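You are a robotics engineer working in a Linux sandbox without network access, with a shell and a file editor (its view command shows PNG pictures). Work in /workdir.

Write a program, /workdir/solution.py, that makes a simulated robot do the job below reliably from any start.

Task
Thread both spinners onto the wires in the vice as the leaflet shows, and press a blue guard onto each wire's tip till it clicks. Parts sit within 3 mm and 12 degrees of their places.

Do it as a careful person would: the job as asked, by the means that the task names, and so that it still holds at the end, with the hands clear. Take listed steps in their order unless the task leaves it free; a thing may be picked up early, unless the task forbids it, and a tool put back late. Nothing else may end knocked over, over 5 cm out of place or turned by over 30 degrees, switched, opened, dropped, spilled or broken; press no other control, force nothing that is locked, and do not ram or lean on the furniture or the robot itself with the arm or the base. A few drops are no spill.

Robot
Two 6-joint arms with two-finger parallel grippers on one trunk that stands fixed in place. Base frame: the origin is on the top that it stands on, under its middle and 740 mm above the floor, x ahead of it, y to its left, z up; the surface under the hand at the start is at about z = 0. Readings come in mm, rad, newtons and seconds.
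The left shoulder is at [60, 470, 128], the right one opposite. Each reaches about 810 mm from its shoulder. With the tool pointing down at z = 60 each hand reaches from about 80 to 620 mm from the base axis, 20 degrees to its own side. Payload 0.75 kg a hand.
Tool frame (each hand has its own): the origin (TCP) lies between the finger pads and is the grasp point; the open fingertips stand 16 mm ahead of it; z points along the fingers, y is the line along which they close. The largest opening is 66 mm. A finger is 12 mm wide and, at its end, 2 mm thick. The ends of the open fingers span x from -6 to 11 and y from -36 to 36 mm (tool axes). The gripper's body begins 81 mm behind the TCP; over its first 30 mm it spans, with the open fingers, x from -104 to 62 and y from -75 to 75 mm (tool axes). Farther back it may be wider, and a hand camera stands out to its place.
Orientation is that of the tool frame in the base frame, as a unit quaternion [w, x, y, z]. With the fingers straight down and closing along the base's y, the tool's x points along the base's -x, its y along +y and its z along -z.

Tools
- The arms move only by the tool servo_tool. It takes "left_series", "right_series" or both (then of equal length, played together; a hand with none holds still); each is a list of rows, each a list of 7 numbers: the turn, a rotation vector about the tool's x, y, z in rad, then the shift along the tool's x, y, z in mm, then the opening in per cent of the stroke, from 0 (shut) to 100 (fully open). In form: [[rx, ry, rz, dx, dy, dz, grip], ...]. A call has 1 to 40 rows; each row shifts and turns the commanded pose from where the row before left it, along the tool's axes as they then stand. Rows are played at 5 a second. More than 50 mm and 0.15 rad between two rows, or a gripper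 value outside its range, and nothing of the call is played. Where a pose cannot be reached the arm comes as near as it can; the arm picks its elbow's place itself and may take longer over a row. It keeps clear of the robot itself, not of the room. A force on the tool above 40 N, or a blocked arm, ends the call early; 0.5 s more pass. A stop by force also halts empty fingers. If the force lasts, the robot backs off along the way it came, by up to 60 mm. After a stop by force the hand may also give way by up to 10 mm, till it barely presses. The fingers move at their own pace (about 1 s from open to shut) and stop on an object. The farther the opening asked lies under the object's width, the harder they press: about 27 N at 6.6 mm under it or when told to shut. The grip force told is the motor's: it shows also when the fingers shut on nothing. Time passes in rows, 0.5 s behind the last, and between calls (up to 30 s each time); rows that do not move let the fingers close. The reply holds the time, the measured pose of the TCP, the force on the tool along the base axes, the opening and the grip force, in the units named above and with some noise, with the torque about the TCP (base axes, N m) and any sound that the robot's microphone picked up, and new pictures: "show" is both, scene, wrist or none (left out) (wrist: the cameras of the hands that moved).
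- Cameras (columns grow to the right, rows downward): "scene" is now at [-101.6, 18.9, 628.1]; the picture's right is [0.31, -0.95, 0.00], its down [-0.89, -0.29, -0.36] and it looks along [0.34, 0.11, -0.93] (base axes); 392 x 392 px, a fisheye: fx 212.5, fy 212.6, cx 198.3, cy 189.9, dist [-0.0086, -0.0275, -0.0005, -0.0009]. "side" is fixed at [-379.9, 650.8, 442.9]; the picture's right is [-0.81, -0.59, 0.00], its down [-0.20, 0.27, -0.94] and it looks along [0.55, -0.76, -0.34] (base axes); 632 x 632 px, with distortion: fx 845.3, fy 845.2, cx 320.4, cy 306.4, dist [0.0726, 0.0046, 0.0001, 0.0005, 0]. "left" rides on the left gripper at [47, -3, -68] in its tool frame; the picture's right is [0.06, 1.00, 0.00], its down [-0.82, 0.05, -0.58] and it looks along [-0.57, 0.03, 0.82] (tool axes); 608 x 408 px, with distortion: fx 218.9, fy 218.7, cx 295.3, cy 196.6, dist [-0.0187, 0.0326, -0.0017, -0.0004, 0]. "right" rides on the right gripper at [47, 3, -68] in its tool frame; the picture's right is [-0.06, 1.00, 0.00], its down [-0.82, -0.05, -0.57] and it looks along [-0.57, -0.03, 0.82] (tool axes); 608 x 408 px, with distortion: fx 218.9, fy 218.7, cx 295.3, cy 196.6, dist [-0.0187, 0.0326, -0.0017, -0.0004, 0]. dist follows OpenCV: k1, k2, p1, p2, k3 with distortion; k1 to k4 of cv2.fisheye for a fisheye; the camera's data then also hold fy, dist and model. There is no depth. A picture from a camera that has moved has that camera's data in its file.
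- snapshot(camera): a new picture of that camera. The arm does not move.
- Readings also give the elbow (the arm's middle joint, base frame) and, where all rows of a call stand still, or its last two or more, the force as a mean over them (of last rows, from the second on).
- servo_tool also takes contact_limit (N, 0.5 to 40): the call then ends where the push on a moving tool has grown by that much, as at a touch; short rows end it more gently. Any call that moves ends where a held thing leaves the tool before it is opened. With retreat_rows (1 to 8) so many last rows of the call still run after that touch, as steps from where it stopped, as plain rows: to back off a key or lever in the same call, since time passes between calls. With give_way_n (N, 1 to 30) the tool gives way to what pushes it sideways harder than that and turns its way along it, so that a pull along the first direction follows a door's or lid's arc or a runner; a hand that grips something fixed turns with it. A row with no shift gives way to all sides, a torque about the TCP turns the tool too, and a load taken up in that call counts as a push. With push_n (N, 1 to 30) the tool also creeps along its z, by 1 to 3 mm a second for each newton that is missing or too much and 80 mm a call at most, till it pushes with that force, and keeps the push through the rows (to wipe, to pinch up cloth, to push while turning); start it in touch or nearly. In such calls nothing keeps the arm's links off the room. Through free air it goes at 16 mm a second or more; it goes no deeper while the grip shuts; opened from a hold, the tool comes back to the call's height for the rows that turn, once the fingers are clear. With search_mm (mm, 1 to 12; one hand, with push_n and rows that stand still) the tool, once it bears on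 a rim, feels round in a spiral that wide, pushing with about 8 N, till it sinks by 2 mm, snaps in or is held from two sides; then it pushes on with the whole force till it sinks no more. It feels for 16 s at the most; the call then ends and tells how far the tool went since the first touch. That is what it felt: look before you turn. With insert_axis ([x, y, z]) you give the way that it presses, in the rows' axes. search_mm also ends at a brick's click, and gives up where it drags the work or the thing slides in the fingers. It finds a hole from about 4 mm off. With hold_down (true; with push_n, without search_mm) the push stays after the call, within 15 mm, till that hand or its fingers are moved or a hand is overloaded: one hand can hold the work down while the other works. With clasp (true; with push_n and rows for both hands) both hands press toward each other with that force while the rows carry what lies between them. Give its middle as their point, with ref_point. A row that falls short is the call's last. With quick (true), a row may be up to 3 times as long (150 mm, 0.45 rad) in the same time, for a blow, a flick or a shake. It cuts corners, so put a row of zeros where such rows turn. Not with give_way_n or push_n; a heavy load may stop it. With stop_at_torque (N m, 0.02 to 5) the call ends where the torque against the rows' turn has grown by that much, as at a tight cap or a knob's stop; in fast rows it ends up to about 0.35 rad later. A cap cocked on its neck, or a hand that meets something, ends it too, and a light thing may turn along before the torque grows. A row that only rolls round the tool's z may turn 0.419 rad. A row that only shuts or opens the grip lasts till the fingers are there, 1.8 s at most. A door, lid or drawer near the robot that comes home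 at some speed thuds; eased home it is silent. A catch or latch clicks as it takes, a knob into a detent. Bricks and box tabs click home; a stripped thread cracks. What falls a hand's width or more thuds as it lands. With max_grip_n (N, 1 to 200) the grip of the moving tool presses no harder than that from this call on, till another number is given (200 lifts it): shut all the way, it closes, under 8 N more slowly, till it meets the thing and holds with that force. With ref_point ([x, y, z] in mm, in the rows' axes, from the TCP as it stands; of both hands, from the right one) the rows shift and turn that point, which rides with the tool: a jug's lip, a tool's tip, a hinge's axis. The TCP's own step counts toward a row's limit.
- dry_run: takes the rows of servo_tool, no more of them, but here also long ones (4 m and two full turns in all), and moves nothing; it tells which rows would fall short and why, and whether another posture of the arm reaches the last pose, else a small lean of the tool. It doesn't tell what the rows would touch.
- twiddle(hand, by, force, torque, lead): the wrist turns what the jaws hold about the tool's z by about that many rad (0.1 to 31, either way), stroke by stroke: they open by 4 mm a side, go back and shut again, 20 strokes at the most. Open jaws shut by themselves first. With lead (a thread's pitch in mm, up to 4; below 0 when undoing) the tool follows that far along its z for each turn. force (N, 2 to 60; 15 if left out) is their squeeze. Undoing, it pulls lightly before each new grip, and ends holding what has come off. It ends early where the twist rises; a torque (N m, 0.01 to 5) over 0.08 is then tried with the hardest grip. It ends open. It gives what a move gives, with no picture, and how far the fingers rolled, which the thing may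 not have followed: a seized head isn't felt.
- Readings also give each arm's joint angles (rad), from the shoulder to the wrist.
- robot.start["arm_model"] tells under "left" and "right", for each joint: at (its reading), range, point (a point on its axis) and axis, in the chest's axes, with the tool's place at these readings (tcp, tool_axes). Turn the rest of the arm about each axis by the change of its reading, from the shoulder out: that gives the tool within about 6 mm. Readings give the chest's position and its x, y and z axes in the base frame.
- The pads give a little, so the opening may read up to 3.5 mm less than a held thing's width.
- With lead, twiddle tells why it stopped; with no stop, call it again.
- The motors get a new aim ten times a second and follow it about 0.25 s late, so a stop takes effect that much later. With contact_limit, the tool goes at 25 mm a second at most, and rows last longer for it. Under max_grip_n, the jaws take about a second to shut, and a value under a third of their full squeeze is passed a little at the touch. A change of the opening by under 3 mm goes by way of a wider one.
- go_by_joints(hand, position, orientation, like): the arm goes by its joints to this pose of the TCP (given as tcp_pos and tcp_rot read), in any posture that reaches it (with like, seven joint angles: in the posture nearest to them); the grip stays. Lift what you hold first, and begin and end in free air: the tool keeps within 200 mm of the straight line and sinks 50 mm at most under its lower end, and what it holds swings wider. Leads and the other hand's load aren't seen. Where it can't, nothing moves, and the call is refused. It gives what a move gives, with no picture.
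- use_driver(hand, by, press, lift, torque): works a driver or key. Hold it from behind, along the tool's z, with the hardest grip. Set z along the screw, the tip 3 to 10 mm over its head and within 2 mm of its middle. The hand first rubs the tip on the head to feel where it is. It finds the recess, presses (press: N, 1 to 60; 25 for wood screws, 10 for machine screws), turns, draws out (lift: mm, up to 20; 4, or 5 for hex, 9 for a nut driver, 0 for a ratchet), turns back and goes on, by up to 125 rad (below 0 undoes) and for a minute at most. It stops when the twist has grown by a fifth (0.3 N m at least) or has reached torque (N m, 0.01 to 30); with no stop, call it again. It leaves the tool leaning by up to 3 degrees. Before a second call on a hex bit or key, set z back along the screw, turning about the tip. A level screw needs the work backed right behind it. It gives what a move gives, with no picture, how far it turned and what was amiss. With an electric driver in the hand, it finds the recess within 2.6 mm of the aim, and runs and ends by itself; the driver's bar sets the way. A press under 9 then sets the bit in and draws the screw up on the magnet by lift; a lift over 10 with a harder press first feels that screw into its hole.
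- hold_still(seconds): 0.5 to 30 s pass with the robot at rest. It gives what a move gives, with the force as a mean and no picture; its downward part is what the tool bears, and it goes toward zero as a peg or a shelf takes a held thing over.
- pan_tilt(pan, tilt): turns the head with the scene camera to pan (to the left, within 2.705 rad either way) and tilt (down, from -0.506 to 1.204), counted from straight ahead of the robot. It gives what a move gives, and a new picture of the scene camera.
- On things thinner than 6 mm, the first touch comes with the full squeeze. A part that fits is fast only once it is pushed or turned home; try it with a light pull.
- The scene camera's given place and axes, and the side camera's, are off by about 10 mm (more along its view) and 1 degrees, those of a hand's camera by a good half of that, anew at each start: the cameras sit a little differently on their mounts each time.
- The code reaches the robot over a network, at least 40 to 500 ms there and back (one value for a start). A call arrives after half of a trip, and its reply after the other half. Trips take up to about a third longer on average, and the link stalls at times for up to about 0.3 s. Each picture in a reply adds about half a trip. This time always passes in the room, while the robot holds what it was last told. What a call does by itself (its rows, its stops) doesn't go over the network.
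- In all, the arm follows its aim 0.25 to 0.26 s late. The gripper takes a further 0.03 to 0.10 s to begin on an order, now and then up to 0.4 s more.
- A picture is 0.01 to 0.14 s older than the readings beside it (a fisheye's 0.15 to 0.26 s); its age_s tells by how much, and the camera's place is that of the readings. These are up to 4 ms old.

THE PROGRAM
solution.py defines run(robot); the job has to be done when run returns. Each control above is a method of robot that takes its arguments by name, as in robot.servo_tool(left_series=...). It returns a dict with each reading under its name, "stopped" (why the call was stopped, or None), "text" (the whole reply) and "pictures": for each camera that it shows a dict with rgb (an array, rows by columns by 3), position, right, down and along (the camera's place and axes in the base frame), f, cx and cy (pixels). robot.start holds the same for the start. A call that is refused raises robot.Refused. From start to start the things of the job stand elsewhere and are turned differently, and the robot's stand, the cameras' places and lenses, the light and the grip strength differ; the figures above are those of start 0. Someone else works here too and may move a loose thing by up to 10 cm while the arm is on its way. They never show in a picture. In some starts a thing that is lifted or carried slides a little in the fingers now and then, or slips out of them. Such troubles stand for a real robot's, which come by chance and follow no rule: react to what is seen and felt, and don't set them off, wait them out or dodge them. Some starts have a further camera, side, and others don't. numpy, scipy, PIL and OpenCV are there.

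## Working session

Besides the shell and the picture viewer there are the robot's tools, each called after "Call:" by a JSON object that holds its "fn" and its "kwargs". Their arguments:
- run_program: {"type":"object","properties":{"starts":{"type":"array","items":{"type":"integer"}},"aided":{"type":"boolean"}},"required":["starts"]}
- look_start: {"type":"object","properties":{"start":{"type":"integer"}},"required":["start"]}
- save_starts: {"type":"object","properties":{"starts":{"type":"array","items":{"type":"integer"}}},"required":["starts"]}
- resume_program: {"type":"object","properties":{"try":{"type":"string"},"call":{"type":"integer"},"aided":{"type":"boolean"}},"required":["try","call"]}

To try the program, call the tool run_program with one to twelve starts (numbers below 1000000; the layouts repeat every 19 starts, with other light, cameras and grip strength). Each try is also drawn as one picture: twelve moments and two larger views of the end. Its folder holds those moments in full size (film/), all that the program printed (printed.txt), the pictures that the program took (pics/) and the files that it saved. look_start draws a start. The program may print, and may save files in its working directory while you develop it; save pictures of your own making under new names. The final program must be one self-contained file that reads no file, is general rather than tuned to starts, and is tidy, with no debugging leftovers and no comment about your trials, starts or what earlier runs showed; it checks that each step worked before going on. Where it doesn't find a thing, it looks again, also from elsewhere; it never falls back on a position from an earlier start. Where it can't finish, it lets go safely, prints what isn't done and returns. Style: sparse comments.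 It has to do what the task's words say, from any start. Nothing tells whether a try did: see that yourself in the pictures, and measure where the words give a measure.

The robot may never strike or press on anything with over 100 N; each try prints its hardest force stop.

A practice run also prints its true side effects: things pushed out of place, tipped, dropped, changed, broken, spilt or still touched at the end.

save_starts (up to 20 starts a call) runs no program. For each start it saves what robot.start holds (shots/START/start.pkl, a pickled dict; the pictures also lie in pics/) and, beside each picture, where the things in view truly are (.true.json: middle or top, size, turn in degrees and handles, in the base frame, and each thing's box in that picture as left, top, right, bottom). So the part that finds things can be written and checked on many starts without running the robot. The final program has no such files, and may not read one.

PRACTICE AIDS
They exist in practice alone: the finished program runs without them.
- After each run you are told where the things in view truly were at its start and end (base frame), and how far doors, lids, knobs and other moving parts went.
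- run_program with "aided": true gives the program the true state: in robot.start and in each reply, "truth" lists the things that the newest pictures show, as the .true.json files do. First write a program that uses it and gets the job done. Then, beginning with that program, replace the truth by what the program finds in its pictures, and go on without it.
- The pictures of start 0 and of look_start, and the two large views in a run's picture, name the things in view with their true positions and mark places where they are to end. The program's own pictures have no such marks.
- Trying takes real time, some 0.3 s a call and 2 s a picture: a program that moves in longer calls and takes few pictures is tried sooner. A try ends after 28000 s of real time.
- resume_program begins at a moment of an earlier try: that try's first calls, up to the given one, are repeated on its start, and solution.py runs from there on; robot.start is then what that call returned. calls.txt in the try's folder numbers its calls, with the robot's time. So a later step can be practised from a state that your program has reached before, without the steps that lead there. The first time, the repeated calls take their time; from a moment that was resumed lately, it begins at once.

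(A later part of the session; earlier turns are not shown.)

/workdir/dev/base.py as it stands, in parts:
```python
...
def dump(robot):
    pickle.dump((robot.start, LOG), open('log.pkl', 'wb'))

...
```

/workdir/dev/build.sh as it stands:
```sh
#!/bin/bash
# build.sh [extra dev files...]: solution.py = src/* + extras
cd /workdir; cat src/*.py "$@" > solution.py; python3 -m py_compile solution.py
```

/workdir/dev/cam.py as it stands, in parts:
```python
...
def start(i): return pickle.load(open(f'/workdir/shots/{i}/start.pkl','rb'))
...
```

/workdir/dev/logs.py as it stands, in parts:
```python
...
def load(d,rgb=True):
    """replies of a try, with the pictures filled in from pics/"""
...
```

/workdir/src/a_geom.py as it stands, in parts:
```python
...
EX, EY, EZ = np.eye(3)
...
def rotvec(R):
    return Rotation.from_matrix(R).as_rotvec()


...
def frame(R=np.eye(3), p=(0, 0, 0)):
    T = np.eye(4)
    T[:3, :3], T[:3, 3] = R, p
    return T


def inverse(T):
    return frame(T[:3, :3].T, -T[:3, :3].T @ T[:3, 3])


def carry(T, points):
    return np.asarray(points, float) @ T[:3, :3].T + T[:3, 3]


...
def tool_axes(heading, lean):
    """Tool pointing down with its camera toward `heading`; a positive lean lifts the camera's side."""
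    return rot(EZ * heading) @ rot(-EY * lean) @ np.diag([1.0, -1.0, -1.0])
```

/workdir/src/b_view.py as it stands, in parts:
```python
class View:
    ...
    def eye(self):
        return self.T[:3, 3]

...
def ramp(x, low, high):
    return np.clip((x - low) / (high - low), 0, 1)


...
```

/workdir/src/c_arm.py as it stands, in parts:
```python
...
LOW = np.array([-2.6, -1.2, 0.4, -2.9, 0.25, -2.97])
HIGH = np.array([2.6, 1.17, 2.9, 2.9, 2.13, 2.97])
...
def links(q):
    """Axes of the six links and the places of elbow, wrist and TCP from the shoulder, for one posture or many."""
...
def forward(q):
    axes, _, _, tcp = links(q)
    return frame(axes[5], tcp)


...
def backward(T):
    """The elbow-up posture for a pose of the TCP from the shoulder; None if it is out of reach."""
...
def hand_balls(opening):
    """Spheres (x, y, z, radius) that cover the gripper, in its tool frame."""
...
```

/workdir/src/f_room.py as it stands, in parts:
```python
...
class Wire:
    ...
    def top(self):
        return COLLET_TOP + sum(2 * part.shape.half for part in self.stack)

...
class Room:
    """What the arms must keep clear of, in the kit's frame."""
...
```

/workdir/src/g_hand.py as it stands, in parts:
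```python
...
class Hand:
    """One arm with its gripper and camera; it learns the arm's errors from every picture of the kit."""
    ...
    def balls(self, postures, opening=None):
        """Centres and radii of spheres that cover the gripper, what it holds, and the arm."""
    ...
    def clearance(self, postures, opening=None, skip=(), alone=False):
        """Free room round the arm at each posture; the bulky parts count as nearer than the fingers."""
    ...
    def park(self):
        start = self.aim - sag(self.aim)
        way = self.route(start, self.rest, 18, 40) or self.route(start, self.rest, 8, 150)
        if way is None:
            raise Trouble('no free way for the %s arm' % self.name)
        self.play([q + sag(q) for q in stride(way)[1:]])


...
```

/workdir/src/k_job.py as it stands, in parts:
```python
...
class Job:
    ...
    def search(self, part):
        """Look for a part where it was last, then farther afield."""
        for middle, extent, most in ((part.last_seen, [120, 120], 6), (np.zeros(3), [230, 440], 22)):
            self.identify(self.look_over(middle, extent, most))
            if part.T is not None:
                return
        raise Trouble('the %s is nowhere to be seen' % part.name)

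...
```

```bash
cd /workdir && sed -n '/^273 /,/^300 /p' runs/013_start1/notes.txt | cut -c1-200; python3 - <<'EOF'
from dev.h import *
L=load('013_start1',False)
for r in L[272:302]:
    print(r['n'],r['name'],round(r['t']),len(r['kw'].get('right_series',[])),len(r['kw'].get('left_series',[])),r['stopped'],np.array(r['right_joint angles']), r['text'][:0])
print(L[280]['text'][:1500])
EOF
```

```text
273 t677 on wire red bead 0.71 [ 0.25 -0.35 -43.26] [ 0.25 -0.35 0.74 0.02 -0.01 -0.01] -75.93 True
273 t677 PICK brass blade right lean 8.00 cost 0.05 23.40 0
275 t683 recheck brass blade 0.85 [ 0.28 0.07 0.01 -0. 0. 0. ] 43
277 t690 recheck brass blade 0.84 [ 0.28 0.48 -0.02 -0. -0. 0. ] 69
277 t690  rest brass blade [[0.80 0] [0.80 0] [0.80 0] [0.79 0]]
277 t690 inspect brass blade 0.80 [ 0.37 0.19 0.5 -0. -0.01 0. ]
277 t690 PICK brass blade right lean 24.00 cost 0.07 23.40 0
278 t692 recheck brass blade 0.81 [ 0.14 -0.02 -0.01 0. -0. -0. ] 43
279 t694 approach [ 12.5 -7.73 -10.18] [-341.97 120.87 -68.89 415.5 212.59 2209.76]
280 t696 approach [ 9.21 -9.75 -6.52] [-379.21 136.99 -64.83 446.86 178.16 2096.99]
281 t697 approach [ 7.25 -11.32 -4.91] [-403.09 148. -66.25 467.23 162.54 2035.9 ]
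282 t699 approach [ 5.55 -11.89 -3.63] [-425. 152.39 -64.42 482.3 148.41 1978.14]
283 t701 approach [ 2.42 -12.94 -2.27] [-443.99 160.68 -64.8 487.41 131.35 1938.09]
284 t702 approach [ 0.24 -22.88 14.1 ] [-423.78 239.91 -50.29 484.53 24.44 1958.43]
285 t704 approach [ 0.44 -29.11 28.24] [-397.99 293.49 -27.83 480.62 -57.62 1985.29]
286 t705 recheck brass blade 0.86 [-0.18 0.12 0.01 -0. -0. 0. ] 53
287 t706 approach [ -2.38 -33.58 29.48] [-387.96 303.49 -30.47 472.4 -83.7 2002.84]
288 t707 approach [ -2.84 -34.24 30.14] [-387.8 307.85 -30.53 472.14 -88.93 2004.55]
289 t708 approach [ -2.97 -34.6 30.43] [-386.37 307.5 -29.33 471.49 -92.59 2006.51]
290 t708 approach [ -3.04 -34.53 30.5 ] [-385.93 307.68 -29.16 470.59 -92.81 2006.67]
291 t709 approach [ -3.06 -34.57 30.59] [-385.96 307.49 -28.73 470.61 -93.73 2006.68]
292 t710 approach [ -2.98 -34.55 30.66] [-385.81 307.6 -28.52 470.81 -93.83 2006.7 ]
293 t711 approach [ -2.94 -34.21 30.78] [-386.23 306.85 -27.6 470.27 -93.65 2006.66]
294 t712 recheck brass blade 0.90 [ 0.18 -0.19 -0.01 -0. 0. -0. ] 56
295 t713 approach [ -3.1 -34.24 30.91] [-388.4 306.81 -26.81 471.64 -94.85 2008.18]
296 t714 approach [ -3.09 -34.23 30.97] [-388.4 306.98 -26.67 471.65 -95.06 2008.19]
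297 t714 approach [ -3.09 -34.23 30.97] [-388.4 306.98 -26.67 471.65 -95.06 2008.19]
298 t715 approach [ -3.07 -34.21 31.03] [-388.4 307.15 -26.53 471.65 -95.26 2008.19]
299 t716 approach [ -3.07 -34.21 31.03] [-388.4 307.15 -26.53 471.65 -95.26 2008.19]
300 t717 approach [ -3.07 -34.14 31.04] [-388.51 307.07 -26.42 471.52 -95.12 2008.18]
272 servo_tool 676 0 11 None [ 0.44 -0.41  0.    1.85 -0.    1.7   0.44] 
273 servo_tool 677 0 4 None [ 0.44 -0.41  0.    1.85 -0.    1.7   0.44] 
274 servo_tool 681 0 13 None [ 0.44 -0.41  0.    1.85 -0.    1.7   0.44] 
275 servo_tool 683 7 0 None [ 0.85 -0.49  0.    2.55  0.14  1.13  1.25] 
276 servo_tool 688 23 0 None [ 0.84 -0.52  0.    2.61 -0.02  1.05 -1.62] 
277 servo_tool 690 2 0 None [ 0.84 -0.52  0.    2.61 -0.02  1.04 -1.62] 
278 servo_tool 692 23 0 None [ 0.82 -0.52  0.    2.61  0.    1.05 -1.52] 
279 servo_tool 694 6 0 None [ 0.92 -0.38  0.    2.68 -0.01  0.84 -1.41] 
280 servo_tool 696 6 0 None [ 0.96 -0.4   0.    2.68 -0.04  0.88 -1.3 ] 
281 servo_tool 697 6 0 None [ 0.98 -0.41  0.    2.68 -0.06  0.89 -1.24] 
282 servo_tool 699 6 0 None [ 1.   -0.41  0.    2.68 -0.08  0.91 -1.18] 
283 servo_tool 701 6 0 None [ 1.02 -0.42  0.    2.68 -0.08  0.92 -1.14] 
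284 servo_tool 702 6 0 None [ 1.   -0.5   0.    2.66 -0.08  1.03 -1.16] 
285 servo_tool 704 6 0 None [ 0.98 -0.56  0.    2.64 -0.07  1.11 -1.19] 
286 servo_tool 705 1 0 None [ 0.98 -0.56  0.    2.64 -0.07  1.11 -1.19] 
287 servo_tool 706 6 0 None [ 0.97 -0.56  0.    2.64 -0.07  1.14 -1.2 ] 
288 servo_tool 707 6 0 None [ 0.97 -0.57  0.    2.64 -0.07  1.14 -1.2 ] 
289 servo_tool 708 6 0 None [ 0.97 -0.57  0.    2.64 -0.07  1.15 -1.2 ] 
290 servo_tool 708 6 0 None [ 0.97 -0.57  0.    2.64 -0.07  1.15 -1.2 ] 
291 servo_tool 709 6 0 None [ 0.97 -0.57  0.    2.64 -0.07  1.15 -1.2 ] 
292 servo_tool 710 6 0 None [ 0.97 -0.57  0.    2.64 -0.07  1.15 -1.2 ] 
293 servo_tool 711 6 0 None [ 0.97 -0.57  0.    2.64 -0.07  1.15 -1.2 ] 
294 servo_tool 712 1 0 None [ 0.97 -0.57  0.    2.64 -0.07  1.15 -1.2 ] 
295 servo_tool 713 6 0 None [ 0.97 -0.57  0.    2.64 -0.07  1.15 -1.2 ] 
296 servo_tool 714 6 0 None [ 0.97 -0.57  0.    2.64 -0.07  1.15 -1.2 ] 
297 servo_tool 714 6 0 None [ 0.97 -0.57  0.    2.64 -0.07  1.15 -1.2 ] 
298 servo_tool 715 6 0 None [ 0.97 -0.57  0.    2.64 -0.07  1.15 -1.2 ] 
299 servo_tool 716 6 0 None [ 0.97 -0.57  0.    2.64 -0.07  1.15 -1.2 ] 
300 servo_tool 717 6 0 None [ 0.97 -0.57  0.    2.64 -0.07  1.15 -1.2 ] 
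301 servo_tool 718 6 0 None [ 0.97 -0.57  0.    2.63 -0.07  1.15 -1.2 ] 
t: 695.5
left_tcp_pos: [269.3, 366.6, 270.0]
left_tcp_rot: [0.001, 0.0, 1.0, 0.002]
left_wrist_force: [2.2, -1.4, 1.1]
left_moment: [0.04, 0.02, 0.11]
left_width: 65.8
left_finger_force: 0.1
left_joint angles: [0.463, -0.405, 0.0, 1.834, -0.003, 1.712, 0.461]
left_elbow: [2.6, 497.3, 428.1]
right_tcp_pos: [159.5, -339.1, 33.3]
right_tcp_rot: [0.008, 0.909, -0.417, 0.014]
right_wrist_force: [1.2, 1.0, 3.2]
right_moment: [-0.02, 0.09, 0.05]
right_width: 23.9
right_finger_force: 0.0
right_joint angles: [0.958, -0.398, 0.0, 2.676, -0.042, 0.876, -1.297]
right_elbow: [26.3, -519.1, 427.8]
right joints allow a turn about the tool's z of: [4.363, -1.745]
chest position: [-0.1, -0.1, 128.1]
chest axes: [[1.0, 0.0, 0.0], [0.0, 1.0, 0.0], [0.0, 0.0, 1.0]]
head pan, tilt: [0.0, 1.15]
```

```bash
cd /workdir && python3 - <<'EOF'
from dev.h import *
import re,collections
L=load('013_start1',False)
for n in (276,278,279): print(n,[l for l in L[n]['text'].split('\n') if not re.match(r'(left_|right_|chest|head|t:)',l)], {k:v for k,v in L[n].items() if not re.match(r'(left_|right_|chest|head|t$|text|kw|truth|pictures)',k)})
print(np.array(L[278]['kw']['right_series']))
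c=collections.Counter()
for s in (1,2,3,5):
    for r in load('013_start%d'%s,False)[1:]:
        for l in r['text'].split('\n'):
            if not re.match(r'(left_|right_|chest|head|t:)',l): c[re.sub(r'-?\d+\.?\d*','N',l)[:200]]+=1
for k,v in c.most_common(): print(v,k)
EOF
```

```text
276 ["right joints allow a turn about the tool's z of: [0.0, 0.0]"] {'stopped': None, "right joints allow a turn about the tool's z of": [0.0, 0.0], 'name': 'servo_tool', 'n': 276}
278 ["right hand out of reach, approached as far as the arm can: row 2 (row 2: the arm would meet the robot's body; short by 2.0 mm and 0.14 rad)", "right joints allow a turn about the tool's z of: [4.538, -1.396]"] {'stopped': None, 'right hand out of reach, approached as far as the arm can': "row 2 (row 2: the arm would meet the robot's body; short by 2.0 mm and 0.14 rad)", "right joints allow a turn about the tool's z of": [4.538, -1.396], 'name': 'servo_tool', 'n': 278}
279 ["right joints allow a turn about the tool's z of: [4.363, -1.571]"] {'stopped': None, "right joints allow a turn about the tool's z of": [4.363, -1.571], 'name': 'servo_tool', 'n': 279}
[[-0.01 -0.01  0.13 -1.18  0.71  0.09 35.45]
 [-0.01 -0.01  0.13 -1.12  0.79  0.05 35.45]
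 [-0.01 -0.01  0.13 -1.06  0.87  0.02 35.45]
 [-0.01 -0.01  0.13 -1.    0.94 -0.01 35.45]
 [-0.02 -0.01  0.13 -0.93  1.02 -0.05 35.45]
 [-0.02 -0.01  0.13 -0.86  1.09 -0.08 35.45]
 [-0.02 -0.01  0.13 -0.79  1.15 -0.12 35.45]
 [-0.02 -0.    0.13 -0.71  1.22 -0.16 35.45]
 [-0.02 -0.    0.13 -0.62  1.29 -0.19 35.45]
 [-0.02 -0.    0.13 -0.53  1.35 -0.23 35.45]
 [-0.02  0.    0.13 -0.43  1.41 -0.27 35.45]
 [-0.02  0.    0.13 -0.32  1.46 -0.31 35.45]
 [-0.02  0.01  0.13 -0.21  1.51 -0.35 35.45]
 [-0.02  0.01  0.13 -0.09  1.55 -0.39 35.45]
 [-0.02  0.01  0.13  0.04  1.58 -0.43 35.45]
 [-0.02  0.01  0.13  0.18  1.61 -0.47 35.45]
 [-0.02  0.01  0.13  0.32  1.62 -0.51 35.45]
 [-0.01  0.01  0.13  0.48  1.62 -0.55 35.45]
 [-0.01  0.02  0.13  0.63  1.61 -0.6  35.45]
 [-0.01  0.02  0.13  0.8   1.58 -0.64 35.45]
 [-0.01  0.02  0.13  0.96  1.54 -0.68 35.45]
 [-0.01  0.02  0.13  1.13  1.47 -0.73 35.45]
 [ 0.    0.    0.    0.    0.    0.   35.45]]
1036 right joints allow a turn about the tool's z of: [N, N]
735 left joints allow a turn about the tool's z of: [N, N]
17 right hand out of reach, approached as far as the arm can: row N (row N: the arm would meet the robot's body; short by N mm and N rad)
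16 the right upper arm leant on something, up to N N
7 heard: snap
3 heard: pop
```

```bash
cd /workdir && python3 - <<'EOF'
from dev.h import *
import re,collections
for s in (1,2,3,5):
    for r in load('013_start%d'%s,False)[1:]:
        for l in r['text'].split('\n'):
            if 'leant' in l or 'out of reach' in l: print(s,r['n'],l[-95:],np.array(r['right_joint angles']),r['right_elbow'],r['right_tcp_pos'])
EOF
grep -rn "leant" runs/*/calls.txt | head -3; cat runs/013_start1/calls.txt | sed -n 276,282p | cut -c1-200
```

```text
1 278 s the arm can: row 2 (row 2: the arm would meet the robot's body; short by 2.0 mm and 0.14 rad) [ 0.82 -0.52  0.    2.61  0.    1.05 -1.52] [-1.8, -538.1, 418.2] [169.8, -350.7, 68.3]
1 284 as the arm can: row 4 (row 4: the arm would meet the robot's body; short by 4.0 mm and 0.0 rad) [ 1.   -0.5   0.    2.66 -0.08  1.03 -1.16] [11.9, -548.5, 420.7] [151.0, -352.4, 54.0]
1 285 the arm can: row 5 (row 5: the arm would meet the robot's body; short by 13.0 mm and 0.017 rad) [ 0.98 -0.56  0.    2.64 -0.07  1.11 -1.19] [2.2, -560.7, 411.9] [151.2, -358.7, 68.1]
1 285 the right upper arm leant on something, up to 4 N [ 0.98 -0.56  0.    2.64 -0.07  1.11 -1.19] [2.2, -560.7, 411.9] [151.2, -358.7, 68.1]
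1 287  the arm can: row 1 (row 1: the arm would meet the robot's body; short by 9.0 mm and 0.017 rad) [ 0.97 -0.56  0.    2.64 -0.07  1.14 -1.2 ] [-0.1, -561.2, 411.9] [148.3, -363.0, 69.4]
1 288 the arm can: row 1 (row 1: the arm would meet the robot's body; short by 13.0 mm and 0.017 rad) [ 0.97 -0.57  0.    2.64 -0.07  1.14 -1.2 ] [-2.0, -560.2, 410.7] [147.8, -363.7, 70.1]
1 288 the right upper arm leant on something, up to 9 N [ 0.97 -0.57  0.    2.64 -0.07  1.14 -1.2 ] [-2.0, -560.2, 410.7] [147.8, -363.7, 70.1]
1 289 the arm can: row 1 (row 1: the arm would meet the robot's body; short by 13.0 mm and 0.017 rad) [ 0.97 -0.57  0.    2.64 -0.07  1.15 -1.2 ] [-2.0, -560.2, 410.7] [147.6, -364.0, 70.3]
1 289 the right upper arm leant on something, up to 9 N [ 0.97 -0.57  0.    2.64 -0.07  1.15 -1.2 ] [-2.0, -560.2, 410.7] [147.6, -364.0, 70.3]
1 290 the arm can: row 1 (row 1: the arm would meet the robot's body; short by 15.0 mm and 0.017 rad) [ 0.97 -0.57  0.    2.64 -0.07  1.15 -1.2 ] [-2.0, -560.2, 410.7] [147.6, -364.0, 70.4]
1 290 the right upper arm leant on something, up to 12 N [ 0.97 -0.57  0.    2.64 -0.07  1.15 -1.2 ] [-2.0, -560.2, 410.7] [147.6, -364.0, 70.4]
1 291 the arm can: row 1 (row 1: the arm would meet the robot's body; short by 15.0 mm and 0.017 rad) [ 0.97 -0.57  0.    2.64 -0.07  1.15 -1.2 ] [-2.0, -560.2, 410.7] [147.6, -364.0, 70.5]
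1 291 the right upper arm leant on something, up to 13 N [ 0.97 -0.57  0.    2.64 -0.07  1.15 -1.2 ] [-2.0, -560.2, 410.7] [147.6, -364.0, 70.5]
1 292 the arm can: row 1 (row 1: the arm would meet the robot's body; short by 15.0 mm and 0.017 rad) [ 0.97 -0.57  0.    2.64 -0.07  1.15 -1.2 ] [-2.0, -560.2, 410.7] [147.7, -364.0, 70.6]
1 292 the right upper arm leant on something, up to 13 N [ 0.97 -0.57  0.    2.64 -0.07  1.15 -1.2 ] [-2.0, -560.2, 410.7] [147.7, -364.0, 70.6]
1 293 the arm can: row 1 (row 1: the arm would meet the robot's body; short by 15.0 mm and 0.017 rad) [ 0.97 -0.57  0.    2.64 -0.07  1.15 -1.2 ] [-2.0, -560.2, 410.7] [147.7, -363.6, 70.6]
1 293 the right upper arm leant on something, up to 12 N [ 0.97 -0.57  0.    2.64 -0.07  1.15 -1.2 ] [-2.0, -560.2, 410.7] [147.7, -363.6, 70.6]
1 294 the right upper arm leant on something, up to 12 N [ 0.97 -0.57  0.    2.64 -0.07  1.15 -1.2 ] [-2.0, -560.2, 410.7] [147.7, -363.6, 70.7]
1 295 the arm can: row 1 (row 1: the arm would meet the robot's body; short by 15.0 mm and 0.017 rad) [ 0.97 -0.57  0.    2.64 -0.07  1.15 -1.2 ] [-2.0, -560.2, 410.7] [147.7, -363.6, 70.8]
1 295 the right upper arm leant on something, up to 12 N [ 0.97 -0.57  0.    2.64 -0.07  1.15 -1.2 ] [-2.0, -560.2, 410.7] [147.7, -363.6, 70.8]
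1 296 the arm can: row 1 (row 1: the arm would meet the robot's body; short by 15.0 mm and 0.017 rad) [ 0.97 -0.57  0.    2.64 -0.07  1.15 -1.2 ] [-2.0, -560.2, 410.7] [147.7, -363.6, 70.9]
1 296 the right upper arm leant on something, up to 12 N [ 0.97 -0.57  0.    2.64 -0.07  1.15 -1.2 ] [-2.0, -560.2, 410.7] [147.7, -363.6, 70.9]
1 297 the arm can: row 1 (row 1: the arm would meet the robot's body; short by 16.0 mm and 0.017 rad) [ 0.97 -0.57  0.    2.64 -0.07  1.15 -1.2 ] [-2.0, -560.2, 410.7] [147.7, -363.6, 70.9]
1 297 the right upper arm leant on something, up to 12 N [ 0.97 -0.57  0.    2.64 -0.07  1.15 -1.2 ] [-2.0, -560.2, 410.7] [147.7, -363.6, 70.9]
1 298 the arm can: row 1 (row 1: the arm would meet the robot's body; short by 16.0 mm and 0.017 rad) [ 0.97 -0.57  0.    2.64 -0.07  1.15 -1.2 ] [-2.0, -560.2, 410.7] [147.7, -363.6, 71.0]
1 298 the right upper arm leant on something, up to 12 N [ 0.97 -0.57  0.    2.64 -0.07  1.15 -1.2 ] [-2.0, -560.2, 410.7] [147.7, -363.6, 71.0]
1 299 the arm can: row 1 (row 1: the arm would meet the robot's body; short by 16.0 mm and 0.017 rad) [ 0.97 -0.57  0.    2.64 -0.07  1.15 -1.2 ] [-2.0, -560.2, 410.7] [147.7, -363.6, 71.0]
1 299 the right upper arm leant on something, up to 12 N [ 0.97 -0.57  0.    2.64 -0.07  1.15 -1.2 ] [-2.0, -560.2, 410.7] [147.7, -363.6, 71.0]
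1 300 the arm can: row 1 (row 1: the arm would meet the robot's body; short by 16.0 mm and 0.017 rad) [ 0.97 -0.57  0.    2.64 -0.07  1.15 -1.2 ] [-2.0, -560.2, 410.7] [147.7, -363.5, 71.0]
1 300 the right upper arm leant on something, up to 12 N [ 0.97 -0.57  0.    2.64 -0.07  1.15 -1.2 ] [-2.0, -560.2, 410.7] [147.7, -363.5, 71.0]
1 301 the arm can: row 1 (row 1: the arm would meet the robot's body; short by 16.0 mm and 0.017 rad) [ 0.97 -0.57  0.    2.63 -0.07  1.15 -1.2 ] [-2.0, -560.2, 410.7] [147.7, -363.5, 71.1]
1 301 the right upper arm leant on something, up to 12 N [ 0.97 -0.57  0.    2.63 -0.07  1.15 -1.2 ] [-2.0, -560.2, 410.7] [147.7, -363.5, 71.1]
1 302 the right upper arm leant on something, up to 11 N [ 0.97 -0.57  0.    2.63 -0.07  1.15 -1.2 ] [-2.0, -560.2, 410.7] [147.7, -363.5, 71.1]
276 688.5 s servo_tool
277 689.7 s servo_tool
278 691.5 s servo_tool
279 693.6 s servo_tool
280 695.5 s servo_tool
281 697.3 s servo_tool
282 699.1 s servo_tool
```

```bash
cd /workdir && python3 - <<'EOF'
import pickle,numpy as np
d=pickle.load(open('shots/0/start.pkl','rb'))
print(d.keys()); 
import pprint; pprint.pprint(d['arm_model'],width=200,compact=True)
EOF
ls runs/013_start1 runs/013_start1/film; ls runs/013_start1/pics | head
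```

```text
dict_keys(['stopped', 'text', 't', 'left_tcp_pos', 'left_tcp_rot', 'left_wrist_force', 'left_moment', 'left_width', 'left_finger_force', 'left_joint angles', 'left_elbow', 'right_tcp_pos', 'right_tcp_rot', 'right_wrist_force', 'right_moment', 'right_width', 'right_finger_force', 'right_joint angles', 'right_elbow', 'chest position', 'chest axes', 'head pan, tilt', 'pictures', 'arm_model'])
{'left': {'at': [0.62396, -0.18431, 0.0, 1.33256, 0.0014, 2.01202, 0.62273],
          'axis': [[0.0, 0.0, -1.0], [0.5842, 0.8116, 0.0], [0.0, 0.0, 0.0], [0.5842, 0.8116, 0.0], [-0.7402, 0.5328, -0.4101], [0.5847, 0.8113, -0.0013], [0.016, -0.0099, 0.9998]],
          'point': [[60.0, 470.0, -48.0], [60.0, 470.0, 0.0], [60.0, 470.0, 0.0], [62.9, 467.9, 305.9], [210.9, 361.4, 387.9], [285.0, 308.1, 428.9], [283.3, 309.1, 324.2]],
          'range': [[-3.05433, 3.05433], [-1.81514, 1.22173], [0.0, 0.0], [0.03491, 3.10669], [-3.05433, 3.05433], [-1.8326, 2.19911], [-3.05433, 3.05433]],
          'slides': [False, False, False, False, False, False, False],
          'tcp': [281.9, 310.0, 229.2],
          'tool_axes': [[-0.9999, 0.001, 0.0152], [0.0011, 1.0, 0.0098], [-0.0152, 0.0099, -0.9998]]},
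 'right': {'at': [1.113, 0.68906, 0.0, 0.52098, 0.00175, 1.95477, 1.10165],
           'axis': [[0.0, 0.0, 1.0], [-0.897, 0.442, 0.0], [0.0, 0.0, 0.0], [-0.897, 0.442, 0.0], [0.4136, 0.8393, 0.3529], [-0.8973, 0.4415, 0.0016], [-0.0118, -0.0203, -0.9997]],
           'point': [[60.0, -470.0, -48.0], [60.0, -470.0, 0.0], [60.0, -470.0, 0.0], [164.6, -257.7, 193.7], [247.4, -89.8, 264.3], [288.7, -5.9, 299.6], [287.5, -8.0, 194.9]],
           'range': [[-3.05433, 3.05433], [-1.81514, 1.22173], [0.0, 0.0], [0.03491, 3.10669], [-3.05433, 3.05433], [-1.8326, 2.19911], [-3.05433, 3.05433]],
           'slides': [False, False, False, False, False, False, False],
           'tcp': [286.4, -9.9, 99.9],
           'tool_axes': [[-0.9999, -0.011, 0.0112], [-0.0113, 0.9997, -0.0201], [-0.011, -0.0203, -0.9997]]}}
runs/013_start1:
calls.txt
extra.pkl
film
film.png
log.pkl
notes.txt
pics
printed.txt
solution.py

runs/013_start1/film:
00_0s.png
01_22s.png
02_45s.png
03_78s.png
04_133s.png
05_174s.png
06_227s.png
07_288s.png
08_357s.png
09_469s.png
10_584s.png
11_719s.png
000_left.json
000_left.png
000_right.json
000_right.png
000_scene.json
000_scene.png
000_side.json
000_side.png
001_scene.json
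001_scene.png
```

```bash
cd /workdir && python3 - <<'EOF'
from dev.h import *
import re,collections
allq=[]
for d in sorted(glob.glob('runs/*/log.pkl')):
    d=os.path.dirname(d)
    try: L=load(d,False)
    except Exception as e: continue
    for r in L[1:]:
        if 'text' not in r or 'right_joint angles' not in r: continue
        q=np.delete(r['right_joint angles'],2)
        ax=links(q)[0]; top=ax[1]@(300*EZ)+[60,-470,128]
        hit=[l for l in r['text'].split('\n') if 'leant' in l or 'out of reach' in l or 'blocked' in l]
        allq.append((top[1],d,r['n'],q,hit))
        if hit and '013_start1' not in d: print(d,r['n'],[h[-80:] for h in hit],q,top)
allq.sort(key=lambda a:a[0])
for a in allq[:40]: print(round(a[0]),a[1],a[2],a[3],[h[-30:] for h in a[4] if 'leant' in h])
EOF
```

```text
-604 runs/013_start1 288 [ 0.97 -0.57  2.64 -0.07  1.14 -1.2 ] [' leant on something, up to 9 N']
-603 runs/013_start1 289 [ 0.97 -0.57  2.64 -0.07  1.15 -1.2 ] [' leant on something, up to 9 N']
-603 runs/013_start1 290 [ 0.97 -0.57  2.64 -0.07  1.15 -1.2 ] ['leant on something, up to 12 N']
-603 runs/013_start1 291 [ 0.97 -0.57  2.64 -0.07  1.15 -1.2 ] ['leant on something, up to 13 N']
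-603 runs/013_start1 292 [ 0.97 -0.57  2.64 -0.07  1.15 -1.2 ] ['leant on something, up to 13 N']
-603 runs/013_start1 293 [ 0.97 -0.57  2.64 -0.07  1.15 -1.2 ] ['leant on something, up to 12 N']
-603 runs/013_start1 294 [ 0.97 -0.57  2.64 -0.07  1.15 -1.2 ] ['leant on something, up to 12 N']
-603 runs/013_start1 295 [ 0.97 -0.57  2.64 -0.07  1.15 -1.2 ] ['leant on something, up to 12 N']
-603 runs/013_start1 296 [ 0.97 -0.57  2.64 -0.07  1.15 -1.2 ] ['leant on something, up to 12 N']
-603 runs/013_start1 297 [ 0.97 -0.57  2.64 -0.07  1.15 -1.2 ] ['leant on something, up to 12 N']
-603 runs/013_start1 298 [ 0.97 -0.57  2.64 -0.07  1.15 -1.2 ] ['leant on something, up to 12 N']
-603 runs/013_start1 299 [ 0.97 -0.57  2.64 -0.07  1.15 -1.2 ] ['leant on something, up to 12 N']
-603 runs/013_start1 300 [ 0.97 -0.57  2.64 -0.07  1.15 -1.2 ] ['leant on something, up to 12 N']
-603 runs/013_start1 301 [ 0.97 -0.57  2.63 -0.07  1.15 -1.2 ] ['leant on something, up to 12 N']
-603 runs/013_start1 302 [ 0.97 -0.57  2.63 -0.07  1.15 -1.2 ] ['leant on something, up to 11 N']
-603 runs/013_start1 287 [ 0.97 -0.56  2.64 -0.07  1.14 -1.2 ] []
-601 runs/013_start1 285 [ 0.98 -0.56  2.64 -0.07  1.11 -1.19] [' leant on something, up to 4 N']
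-601 runs/013_start1 286 [ 0.98 -0.56  2.64 -0.07  1.11 -1.19] []
-597 runs/013_start5 27 [ 1.17 -0.48  2.37  0.    1.49 -0.13] []
-593 runs/011_start0 7 [ 0.87 -0.57  1.97 -0.    1.74  0.87] []
-593 runs/011_start0 6 [ 0.87 -0.57  1.96 -0.    1.74  0.87] []
-592 runs/008_start14 10 [ 1.15 -0.46  2.03  0.    1.59  1.15] []
-592 runs/013_start2 296 [ 1.05 -0.49  2.59 -0.07  1.03  1.32] []
-592 runs/009_start0 7 [ 0.86 -0.56  1.97  0.    1.74  0.87] []
-592 runs/012_start0 7 [ 0.86 -0.56  1.97  0.    1.74  0.87] []
-592 runs/013_start1 284 [ 1.   -0.5   2.66 -0.08  1.03 -1.16] []
-592 runs/009_start0 6 [ 0.86 -0.56  1.96  0.    1.74  0.87] []
-592 runs/012_start0 6 [ 0.86 -0.56  1.96  0.    1.74  0.87] []
-590 runs/008_start12 24 [ 1.28 -0.43  2.18  0.14  1.4  -1.59] []
-590 runs/010_start12 22 [ 1.64 -0.41  2.21 -0.13  1.69 -0.44] []
-590 runs/008_start16 10 [ 1.14 -0.46  2.02  0.    1.59  1.14] []
-590 runs/013_start3 7 [ 1.05 -0.48  1.92  0.    1.69  1.02] []
-590 runs/013_start3 6 [ 1.04 -0.48  1.92  0.    1.7   1.02] []
-589 runs/009_start3 6 [ 1.05 -0.48  1.92  0.    1.7   1.02] []
-589 runs/009_start3 7 [ 1.05 -0.48  1.92  0.    1.7   1.02] []
-589 runs/008_start8 10 [ 1.14 -0.45  2.01  0.    1.59  1.13] []
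-589 runs/008_start4 10 [ 1.14 -0.45  2.02  0.    1.59  1.14] []
-588 runs/008_start3 10 [ 1.14 -0.45  2.    0.    1.6   1.14] []
-588 runs/010_start14 26 [ 0.85 -0.55  2.3   0.17  1.63  0.76] []
-588 runs/008_start3 29 [ 1.12 -0.45  2.46  0.    1.15 -2.41] []
```

View /workdir/runs/013_start1/film/11_719s.png

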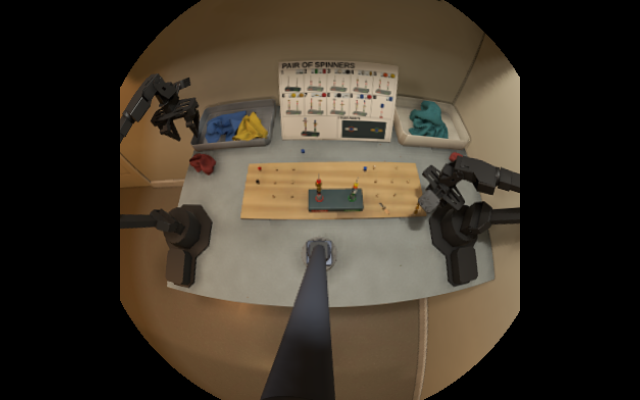

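```bash
cd /workdir && cat > dev/x4.py <<'EOF'


def run(robot):
    import pickle
    rng = np.random.default_rng(int(abs(robot.start['right_tcp_pos'][0] * 10)))
    room = Room(np.eye(4), [])
    room.leaflet = np.array([600.0, 0]); room.base = frame(p=[-270, 51, 0])
    hands = [Hand(robot, n, room) for n in ('right', 'left')]
    hands[0].other, hands[1].other = hands[::-1]
    room.leaflet = np.array([160.0, 0])
    for h in hands: h.park()
    out = []
    while len(out) < 900:
        h = hands[rng.integers(2)]
        kind = rng.integers(3)
        a = rng.uniform(-1.7, 1.7)
        if kind == 0:
            r = rng.uniform(40, 130); p = np.array([r * np.cos(a), r * np.sin(a), rng.uniform(10, 260)]) - h.shoulder
        else:
            r = rng.uniform(70, 190); p = np.array([r * np.cos(a), r * np.sin(a), rng.uniform(10, 200) - 128])
        R = tool_axes(rng.uniform(0, 6.283), rng.uniform(-0.6, 0.7))
        p0 = p + (np.array([130, np.sign(h.shoulder[1]) * 100, 0]) if kind == 0 else 130 * np.array([np.cos(a), np.sin(a), 0]))
        qs = [backward(frame(R, p0 + t * (p - p0))) for t in np.linspace(0, 1, 27)]
        n = next((i for i, q in enumerate(qs) if q is None or np.any(q < LOW) or np.any(q > HIGH) or (i and np.abs(q - qs[i - 1]).max() > 0.3)), 27)
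        if n < 8: continue
        qs = list(np.linspace(h.aim, qs[0], 14)[1:-1]) + qs[:n]
        poses = [forward(q) for q in (h.aim, *qs)]
        rows = [[*rotvec(T[:3, :3]).tolist(), *T[:3, 3].tolist(), 100.0] for T in (inverse(a) @ b for a, b in zip(poses, poses[1:]))]
        try:
            text = robot.dry_run(**{h.name + '_series': rows})['text']
        except robot.Refused as e:
            text = 'REFUSED ' + str(e)
        out.append((h.name, np.array(qs), text))
        if len(out) < 3: print(text[:500])
    pickle.dump(out, open('dry.pkl', 'wb'))


def note(*a): pass
def keep(**k): pass
EOF
dev/build.sh dev/x4.py
```

```text
(no output)
```

Call:
{"fn": "run_program", "kwargs": {"starts": [2,5]}}

```text
start 2: the program ran to its end; ended at 167 s after 904 calls; force stops 0; side effects: none; picture: runs/014_start2/film.png
truly, at the start (base frame, mm): red sleeve middle [186.0, -241.0, 18.0], turned 31.0 degrees; black bead middle [243.0, 149.0, 22.0], turned -90.0 degrees; brass spinner body middle [282.0, -242.0, 22.0], turned -125.0 degrees; yellow bead middle [295.0, 89.0, 22.0], turned -90.0 degrees; brass bell weight middle [254.0, -160.0, 16.0], turned -32.0 degrees; red bead middle [191.0, 149.0, 22.0], turned -90.0 degrees; silver twin blade middle [183.0, -336.0, 15.0], turned 134.0 degrees; red bead middle [295.0, 209.0, 22.0], turned -90.0 degrees; green sleeve middle [332.0, -269.0, 9.0], turned -63.0 degrees; white bead middle [243.0, 89.0, 22.0], turned -90.0 degrees; silver spinner body middle [126.0, -308.0, 19.0], turned -50.0 degrees; orange bead middle [295.0, 149.0, 22.0], turned -90.0 degrees; yellow bead middle [191.0, 89.0, 22.0], turned -90.0 degrees; brass twin blade middle [315.0, -306.0, 15.0], turned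 -164.0 degrees; black bead middle [243.0, 209.0, 22.0], turned -90.0 degrees; blue tip guard middle [265.0, -111.0, 17.0], turned 51.0 degrees
truly, at the end (base frame, mm): red sleeve middle [186.0, -241.0, 18.0], turned 31.0 degrees; black bead middle [243.0, 149.0, 22.0], turned -90.0 degrees; brass spinner body middle [282.0, -242.0, 22.0], turned -125.0 degrees; yellow bead middle [295.0, 89.0, 22.0], turned -90.0 degrees; brass bell weight middle [254.0, -160.0, 16.0], turned -32.0 degrees; red bead middle [191.0, 149.0, 22.0], turned -90.0 degrees; silver twin blade middle [183.0, -336.0, 15.0], turned 134.0 degrees; red bead middle [295.0, 209.0, 22.0], turned -90.0 degrees; green sleeve middle [332.0, -269.0, 9.0], turned -63.0 degrees; white bead middle [243.0, 89.0, 22.0], turned -90.0 degrees; silver spinner body middle [126.0, -308.0, 19.0], turned -50.0 degrees; orange bead middle [295.0, 149.0, 22.0], turned -90.0 degrees; yellow bead middle [191.0, 89.0, 22.0], turned -90.0 degrees; brass twin blade middle [315.0, -306.0, 15.0], turned -164.0 degrees; black bead middle [243.0, 209.0, 22.0], turned -90.0 degrees; blue tip guard middle [265.0, -111.0, 17.0], turned 51.0 degrees
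every row is in reach
left hand would fall short: row 22, 23, 24, 25, 26, 27, 28, 29, 30, 31, 32, 33, 34 (row 22: the arm would meet the robot's body; short by 5.0 mm and 0.0 rad; no clear posture reaches the last pose from here)

start 5: the program ran to its end; ended at 297 s after 904 calls; force stops 0; side effects: none; picture: runs/014_start5/film.png
truly, at the start (base frame, mm): red sleeve middle [388.0, -174.0, 9.0], turned 121.0 degrees; black bead middle [293.0, 149.0, 22.0], turned -90.0 degrees; brass spinner body middle [187.0, -296.0, 22.0], turned -20.0 degrees; yellow bead middle [345.0, 89.0, 22.0], turned -90.0 degrees; brass bell weight middle [325.0, -267.0, 16.0], turned 151.0 degrees; red bead middle [241.0, 149.0, 22.0], turned -90.0 degrees; silver twin blade middle [256.0, -232.0, 15.0], turned 103.0 degrees; red bead middle [345.0, 209.0, 22.0], turned -90.0 degrees; green sleeve middle [215.0, -311.0, 18.0], turned 14.0 degrees; white bead middle [293.0, 89.0, 22.0], turned -90.0 degrees; silver spinner body middle [448.0, -259.0, 10.0], turned -136.0 degrees; orange bead middle [345.0, 149.0, 22.0], turned -90.0 degrees; yellow bead middle [241.0, 89.0, 22.0], turned -90.0 degrees; brass twin blade middle [429.0, -190.0, 6.0], turned -56.0 degrees; black bead middle [293.0, 209.0, 22.0], turned -90.0 degrees; blue tip guard middle [422.0, 88.0, 8.0], turned -126.0 degrees
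truly, at the end (base frame, mm): red sleeve middle [388.0, -174.0, 9.0], turned 121.0 degrees; black bead middle [293.0, 149.0, 22.0], turned -90.0 degrees; brass spinner body middle [187.0, -296.0, 22.0], turned -20.0 degrees; yellow bead middle [345.0, 89.0, 22.0], turned -90.0 degrees; brass bell weight middle [325.0, -267.0, 16.0], turned 151.0 degrees; red bead middle [241.0, 149.0, 22.0], turned -90.0 degrees; silver twin blade middle [256.0, -232.0, 15.0], turned 103.0 degrees; red bead middle [345.0, 209.0, 22.0], turned -90.0 degrees; green sleeve middle [215.0, -311.0, 18.0], turned 14.0 degrees; white bead middle [293.0, 89.0, 22.0], turned -90.0 degrees; silver spinner body middle [448.0, -259.0, 10.0], turned -136.0 degrees; orange bead middle [345.0, 149.0, 22.0], turned -90.0 degrees; yellow bead middle [241.0, 89.0, 22.0], turned -90.0 degrees; brass twin blade middle [429.0, -190.0, 6.0], turned -56.0 degrees; black bead middle [293.0, 209.0, 22.0], turned -90.0 degrees; blue tip guard middle [422.0, 88.0, 8.0], turned -126.0 degrees
every row is in reach
every row is in reach
```

```bash
cd /workdir
cat > dev/dry.py <<'EOF'
from dev.h import *
import re,collections
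D=[d for s in (2,5) for d in pickle.load(open('runs/014_start%d/dry.pkl'%s,'rb'))]
free,hit=[],[]
c=collections.Counter()
for name,qs,text in D:
    m=re.search(r'\(row (\d+): ([^;]*);',text)
    c[m.group(2) if m else text[:30]]+=1
    if m:
        n=int(m.group(1))-1
        free+=[(name,q) for q in qs[:n]]
        if 'body' in m.group(2): hit.append((name,qs[n],n))
    elif 'every' in text: free+=[(name,q) for q in qs]
class Fake:
    pass
def mkhand(name):
    room=Room(frame(p=[-270,51,0]),[]); h=Hand.__new__(Hand); s=1 if name=='right' else -1
    h.name,h.room,h.shoulder=name,room,np.array([60,-470*s,128.]); h.root=room.base@frame(p=h.shoulder); h.errors=np.zeros(18); h.width=h.opening=66; h.load=None
    return h
H={n:mkhand(n) for n in ('right','left')}
if __name__=='__main__':
    print(c,len(free),len(hit))
    for name,q,n in hit:
        h=H[name]; cl=h.clearance(q,alone=True)[0]
        p=forward(q)[:3,3]
        if cl>8: print(name,n,q,'cl %.0f'%cl,'tcp',(p+h.shoulder).round(),'r %.0f'%np.hypot(*p[:2]))
EOF
python3 -m dev.dry | head -70; python3 -m dev.dry | wc -l
```

```text
Counter({'every row is in reach': 1110, "the arm would meet the robot's body": 690}) 63122 690
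left 21 [-1.41 -0.6   2.77  0.1   0.85 -0.61] cl 19 tcp [100. 320.  43.] r 155
left 25 [ 1.93 -0.28  2.65 -0.39  0.95 -0.9 ] cl 11 tcp [ 63. 639.  30.] r 169
left 33 [-0.34 -0.67  2.64 -0.26  1.14 -1.61] cl 8 tcp [180. 378.  88.] r 152
left 31 [-0.55 -0.23  2.65  0.58  1.1   0.71] cl 16 tcp [228. 482.  42.] r 168
right 35 [-0.72 -0.37  2.61  0.11  1.15 -2.81] cl 11 tcp [ 175. -545.   51.] r 138
left 37 [ 0.16 -0.24  2.5   0.45  1.44  0.55] cl 22 tcp [169. 574.  88.] r 151
right 26 [ 0.75 -0.47  2.56 -0.18  1.21 -0.79] cl 24 tcp [ 193. -393.   79.] r 153
left 32 [ 0.83 -0.79  2.77  0.27  1.01 -1.09] cl 15 tcp [119. 602.  71.] r 145
left 17 [-0.06 -0.47  2.67 -0.35  0.94 -1.5 ] cl 27 tcp [224. 405.  55.] r 176
left 32 [-0.18 -0.37  2.61  0.4   1.13  0.89] cl 17 tcp [216. 513.  60.] r 162
left 28 [-1.16 -0.31  2.5   0.15  1.4  -2.86] cl 39 tcp [137. 367.  81.] r 128
left 36 [-0.51 -0.13  2.51 -0.34  1.22  2.67] cl 16 tcp [159. 343.  44.] r 161
right 30 [ 0.21 -0.27  2.44  0.3   1.46  0.47] cl 39 tcp [ 183. -385.   95.] r 149
left 34 [-0.65 -0.35  2.6   0.15  0.99 -2.32] cl 22 tcp [207. 389.  44.] r 168
left 24 [ 0.5  -0.19  2.47  0.23  1.33 -2.78] cl 21 tcp [163. 577.  63.] r 148
left 36 [-1.48 -0.48  2.6  -0.17  1.13  2.25] cl 18 tcp [ 44. 318.  68.] r 153
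right 22 [-0.38 -0.42  2.66 -0.1   0.86 -2.03] cl 23 tcp [ 218. -550.   40.] r 177
left 31 [ 0.58 -0.34  2.79  0.92  0.69  1.19] cl 18 tcp [157. 657.  31.] r 211
left 29 [ 0.06 -0.63  2.66 -0.1   1.07  1.12] cl 16 tcp [212. 462.  74.] r 152
left 33 [-0.16 -0.52  2.83 -0.39  0.58  0.94] cl 11 tcp [231. 401.  28.] r 184
left 31 [-0.86 -0.43  2.62  0.09  1.03  0.82] cl 19 tcp [177. 359.  54.] r 161
right 36 [ 0.06 -0.48  2.56  0.14  1.33 -2.71] cl 24 tcp [ 182. -435.   85.] r 127
left 37 [-1.09 -0.58  2.62 -0.04  1.15 -0.66] cl 27 tcp [121. 339.  77.] r 144
left 18 [-1.14 -0.37  2.71  0.68  0.95 -2.06] cl 26 tcp [219. 370.  49.] r 188
left 17 [ 0.82 -0.37  2.68 -0.37  0.84 -1.46] cl 18 tcp [219. 563.  36.] r 184
right 34 [ 0.85 -0.35  2.46 -0.11  1.53  2.95] cl 38 tcp [ 153. -398.  101.] r 118
left 32 [ 1.44 -0.58  2.54 -0.1   1.38  2.69] cl 26 tcp [ 96. 590. 102.] r 125
left 36 [ 0.04 -0.51  2.62  0.1   1.07 -2.09] cl 16 tcp [214. 493.  64.] r 155
left 33 [ 1.2  -0.51  2.6  -0.35  1.2  -1.07] cl 10 tcp [172. 580.  84.] r 157
left 27 [ 0.08 -0.49  2.59 -0.2   1.21 -0.77] cl 14 tcp [202. 445.  75.] r 144
left 37 [ 0.58 -0.13  2.5  -0.13  1.27  2.95] cl 8 tcp [186. 522.  44.] r 136
right 34 [ 1.7  -0.36  2.72 -0.6   1.    2.2 ] cl 9 tcp [ 136. -322.   42.] r 167
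left 25 [-1.63 -0.35  2.81  1.06  0.7   1.12] cl 17 tcp [161. 275.  39.] r 220
left 19 [ 0.77 -0.3   2.71 -0.72  0.96 -0.95] cl 20 tcp [245. 500.  42.] r 188
left 37 [ 0.38 -0.29  2.5   0.31  1.32 -2.58] cl 32 tcp [169. 578.  76.] r 153
left 12 [ 1.21 -0.31  2.73  0.55  0.33  2.27] cl 13 tcp [115. 712.  27.] r 249
left 37 [-0.27 -0.34  2.47  0.12  1.39  0.28] cl 48 tcp [200. 457.  87.] r 141
right 29 [-0.06 -0.28  2.43 -0.21  1.55  2.82] cl 39 tcp [ 181. -519.  103.] r 130
left 22 [-0.44 -0.51  2.62 -0.04  1.06 -0.86] cl 25 tcp [199. 397.  65.] r 156
left 28 [-0.48 -0.64  2.57  0.03  1.22  1.2 ] cl 11 tcp [193. 407.  99.] r 147
right 32 [-0.34 -0.37  2.65  0.05  0.87 -1.95] cl 16 tcp [ 225. -521.   33.] r 172
right 21 [-0.23 -0.54  2.66 -0.46  1.12 -1.22] cl 13 tcp [ 181. -579.   75.] r 163
left 35 [ 1.39 -0.36  2.67  0.3   0.88  1.22] cl 14 tcp [ 44. 640.  32.] r 171
right 27 [ 1.   -0.25  2.51  0.13  1.3   0.24] cl 21 tcp [ 111. -344.   60.] r 136
right 37 [ 1.44 -0.18  2.46  0.09  1.48  0.12] cl 36 tcp [  57. -351.   75.] r 119
right 38 [ 2.09 -0.54  2.66 -0.42  1.07 -1.32] cl 16 tcp [  49. -305.   72.] r 165
right 35 [ 0.21 -0.38  2.68 -0.22  0.85 -1.44] cl 13 tcp [ 231. -468.   31.] r 171
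left 28 [-0.79 -0.51  2.59  0.09  1.19  0.57] cl 30 tcp [173. 381.  76.] r 144
right 22 [ 0.67 -0.36  2.6  -0.13  1.09  2.65] cl 16 tcp [ 191. -396.   48.] r 150
left 19 [-1.8  -0.39  2.66  0.28  0.93 -1.94] cl 17 tcp [ 66. 302.  40.] r 168
left 21 [-0.69 -0.37  2.55  0.28  1.19  0.74] cl 27 tcp [208. 413.  68.] r 158
left 31 [ 0.23 -0.55  2.6   0.17  1.12  1.37] cl 12 tcp [204. 537.  80.] r 159
right 24 [-0.69 -0.58  2.59  0.03  1.13 -1.64] cl 11 tcp [ 184. -566.   84.] r 156
left 27 [ 1.28 -0.43  2.73 -0.47  0.62 -1.99] cl 24 tcp [169. 650.  38.] r 210
left 38 [ 0.71 -0.44  2.59 -0.03  1.29 -0.09] cl 23 tcp [155. 544.  71.] r 120
right 26 [ 0.87 -0.33  2.52 -0.14  1.31  2.84] cl 30 tcp [ 166. -385.   72.] r 136
right 15 [ 0.32 -0.35  2.75 -0.95  0.59 -1.42] cl 29 tcp [ 299. -486.   43.] r 239
right 38 [ 1.13 -0.23  2.49  0.4   1.44  0.51] cl 24 tcp [  44. -324.   86.] r 147
left 36 [ 0.76 -0.6   2.56  0.06  1.32 -2.75] cl 35 tcp [146. 568.  99.] r 130
left 33 [ 0.69 -0.55  2.65  0.02  1.18  0.15] cl 13 tcp [156. 554.  67.] r 127
right 22 [ 0.33 -0.17  2.55  0.47  1.23  0.58] cl 17 tcp [ 165. -345.   52.] r 164
right 30 [ 0.8  -0.28  2.56  0.06  1.24  0.12] cl 13 tcp [ 143. -369.   52.] r 131
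left 31 [ 0.92 -0.51  2.64  0.01  1.2   0.04] cl 12 tcp [133. 568.  64.] r 122
right 26 [ 1.74 -0.42  2.75 -0.74  0.99  2.1 ] cl 17 tcp [ 148. -310.   54.] r 182
left 31 [ 0.86 -0.45  2.63  0.06  1.04 -2.57] cl 22 tcp [152. 594.  53.] r 154
left 29 [-0.6  -0.18  2.42  0.11  1.45  0.17] cl 40 tcp [186. 411.  78.] r 139
left 22 [-0.54 -0.37  2.57  0.38  1.27  0.73] cl 15 tcp [212. 463.  74.] r 152
left 27 [-0.93 -0.41  2.62 -0.11  1.06 -0.59] cl 14 tcp [135. 337.  50.] r 152
left 21 [ 0.74 -0.36  2.66 -0.37  0.92  1.94] cl 18 tcp [222. 539.  39.] r 176
186Exception ignored on flushing sys.stdout:
BrokenPipeError: [Errno 32] Broken pipe
```

```bash
cd /workdir && cat > dev/dry2.py <<'EOF'
from dev.dry import *
from scipy.optimize import differential_evolution
B=hand_balls(66)
def pts(Q):
    axes,el,wr,tcp=links(Q); C=tcp[:,None]+B[:,:3]@axes[5].transpose(0,2,1)
    return C@axes[0],C@axes[1]
near=lambda q:np.hypot(*forward(q)[:2,3])<300
mast=[(n,q) for n,q,_ in hit if not near(q)]
cl=np.array([H[n].clearance(q,alone=True)[0] for n,q in mast]); print('mast hits',len(mast),np.sort(cl)[-14:])
for (n,q),c in zip(mast,cl):
    if c>0:
        ce,ra=H[n].balls(q); ce=carry(inverse(H[n].room.base),ce[0]); d=np.hypot(ce[:,0],ce[:,1])-ra; i=np.argmin(d); print(n,q,round(c),i,ce[i],ra[i])
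Qh=np.array([q for n,q,_ in hit if near(q) and H[n].clearance(q,alone=True)[0]>-3]); 
Qf=np.array([q for n,q in free[::3] if near(q) and q[2]>2.2 and H[n].clearance(q,alone=True)[0]>0]); print(len(Qh),len(Qf))
Ph,Pf=pts(Qh),pts(Qf)
big=B[:,3]>10
def dist(P,p):
    a,rA,rC,h,w,rB=p
    A,U=P[0][:,big],P[1][:,big]
    d1=np.linalg.norm(A-np.clip(A,[0,-a,-h],[0,a,0]),axis=-1)-rA
    d2=np.linalg.norm(U-np.clip(U,[0,-w,0],[0,w,300]),axis=-1)-rC
    return (np.minimum(d1,d2)-B[big,3]).min(1)
def loss(p):
    m=np.sort(dist(Ph,p))[-2]; return ramp(dist(Pf,p)-m,4,-4).mean()
r=differential_evolution(loss,[(0,80),(20,90),(10,80),(0,80),(0,60),(0,1)],maxiter=25,popsize=8,seed=0); print(r.x,r.fun,np.sort(dist(Ph,r.x))[-8:],np.percentile(dist(Ph,r.x),[10,50,90]))
EOF
OMP_NUM_THREADS=1 python3 -m dev.dry2
```

```text
mast hits 215 [-4.79 -4.19 -3.31 -3.06 -2.62 -2.48 -1.85 -1.2  -0.94 -0.09  0.4   1.74  1.78  4.55]
left [-1.43  0.68  1.17 -0.23  1.61  2.52] 5 3 [ 55.64  30.19 191.68] 32.0
left [-1.32  0.56  1.56 -0.69  1.05  1.79] 2 3 [ 64.73 -26.68 172.55] 32.0
right [1.42 0.92 0.88 0.5  1.56 1.14] 2 12 [40.83 31.85 16.29] 2.0
left [-1.36  0.49  1.64 -0.51  1.21  2.09] 0 3 [ 38.44  41.34 170.29] 32.0
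297 5916
[ 0.12 63.19 23.2   1.43 25.3   0.66] 0.3472353335020472 [55.04 55.51 55.73 55.75 57.8  58.4  58.4  63.9 ] [ 3.41 26.41 47.28]
```

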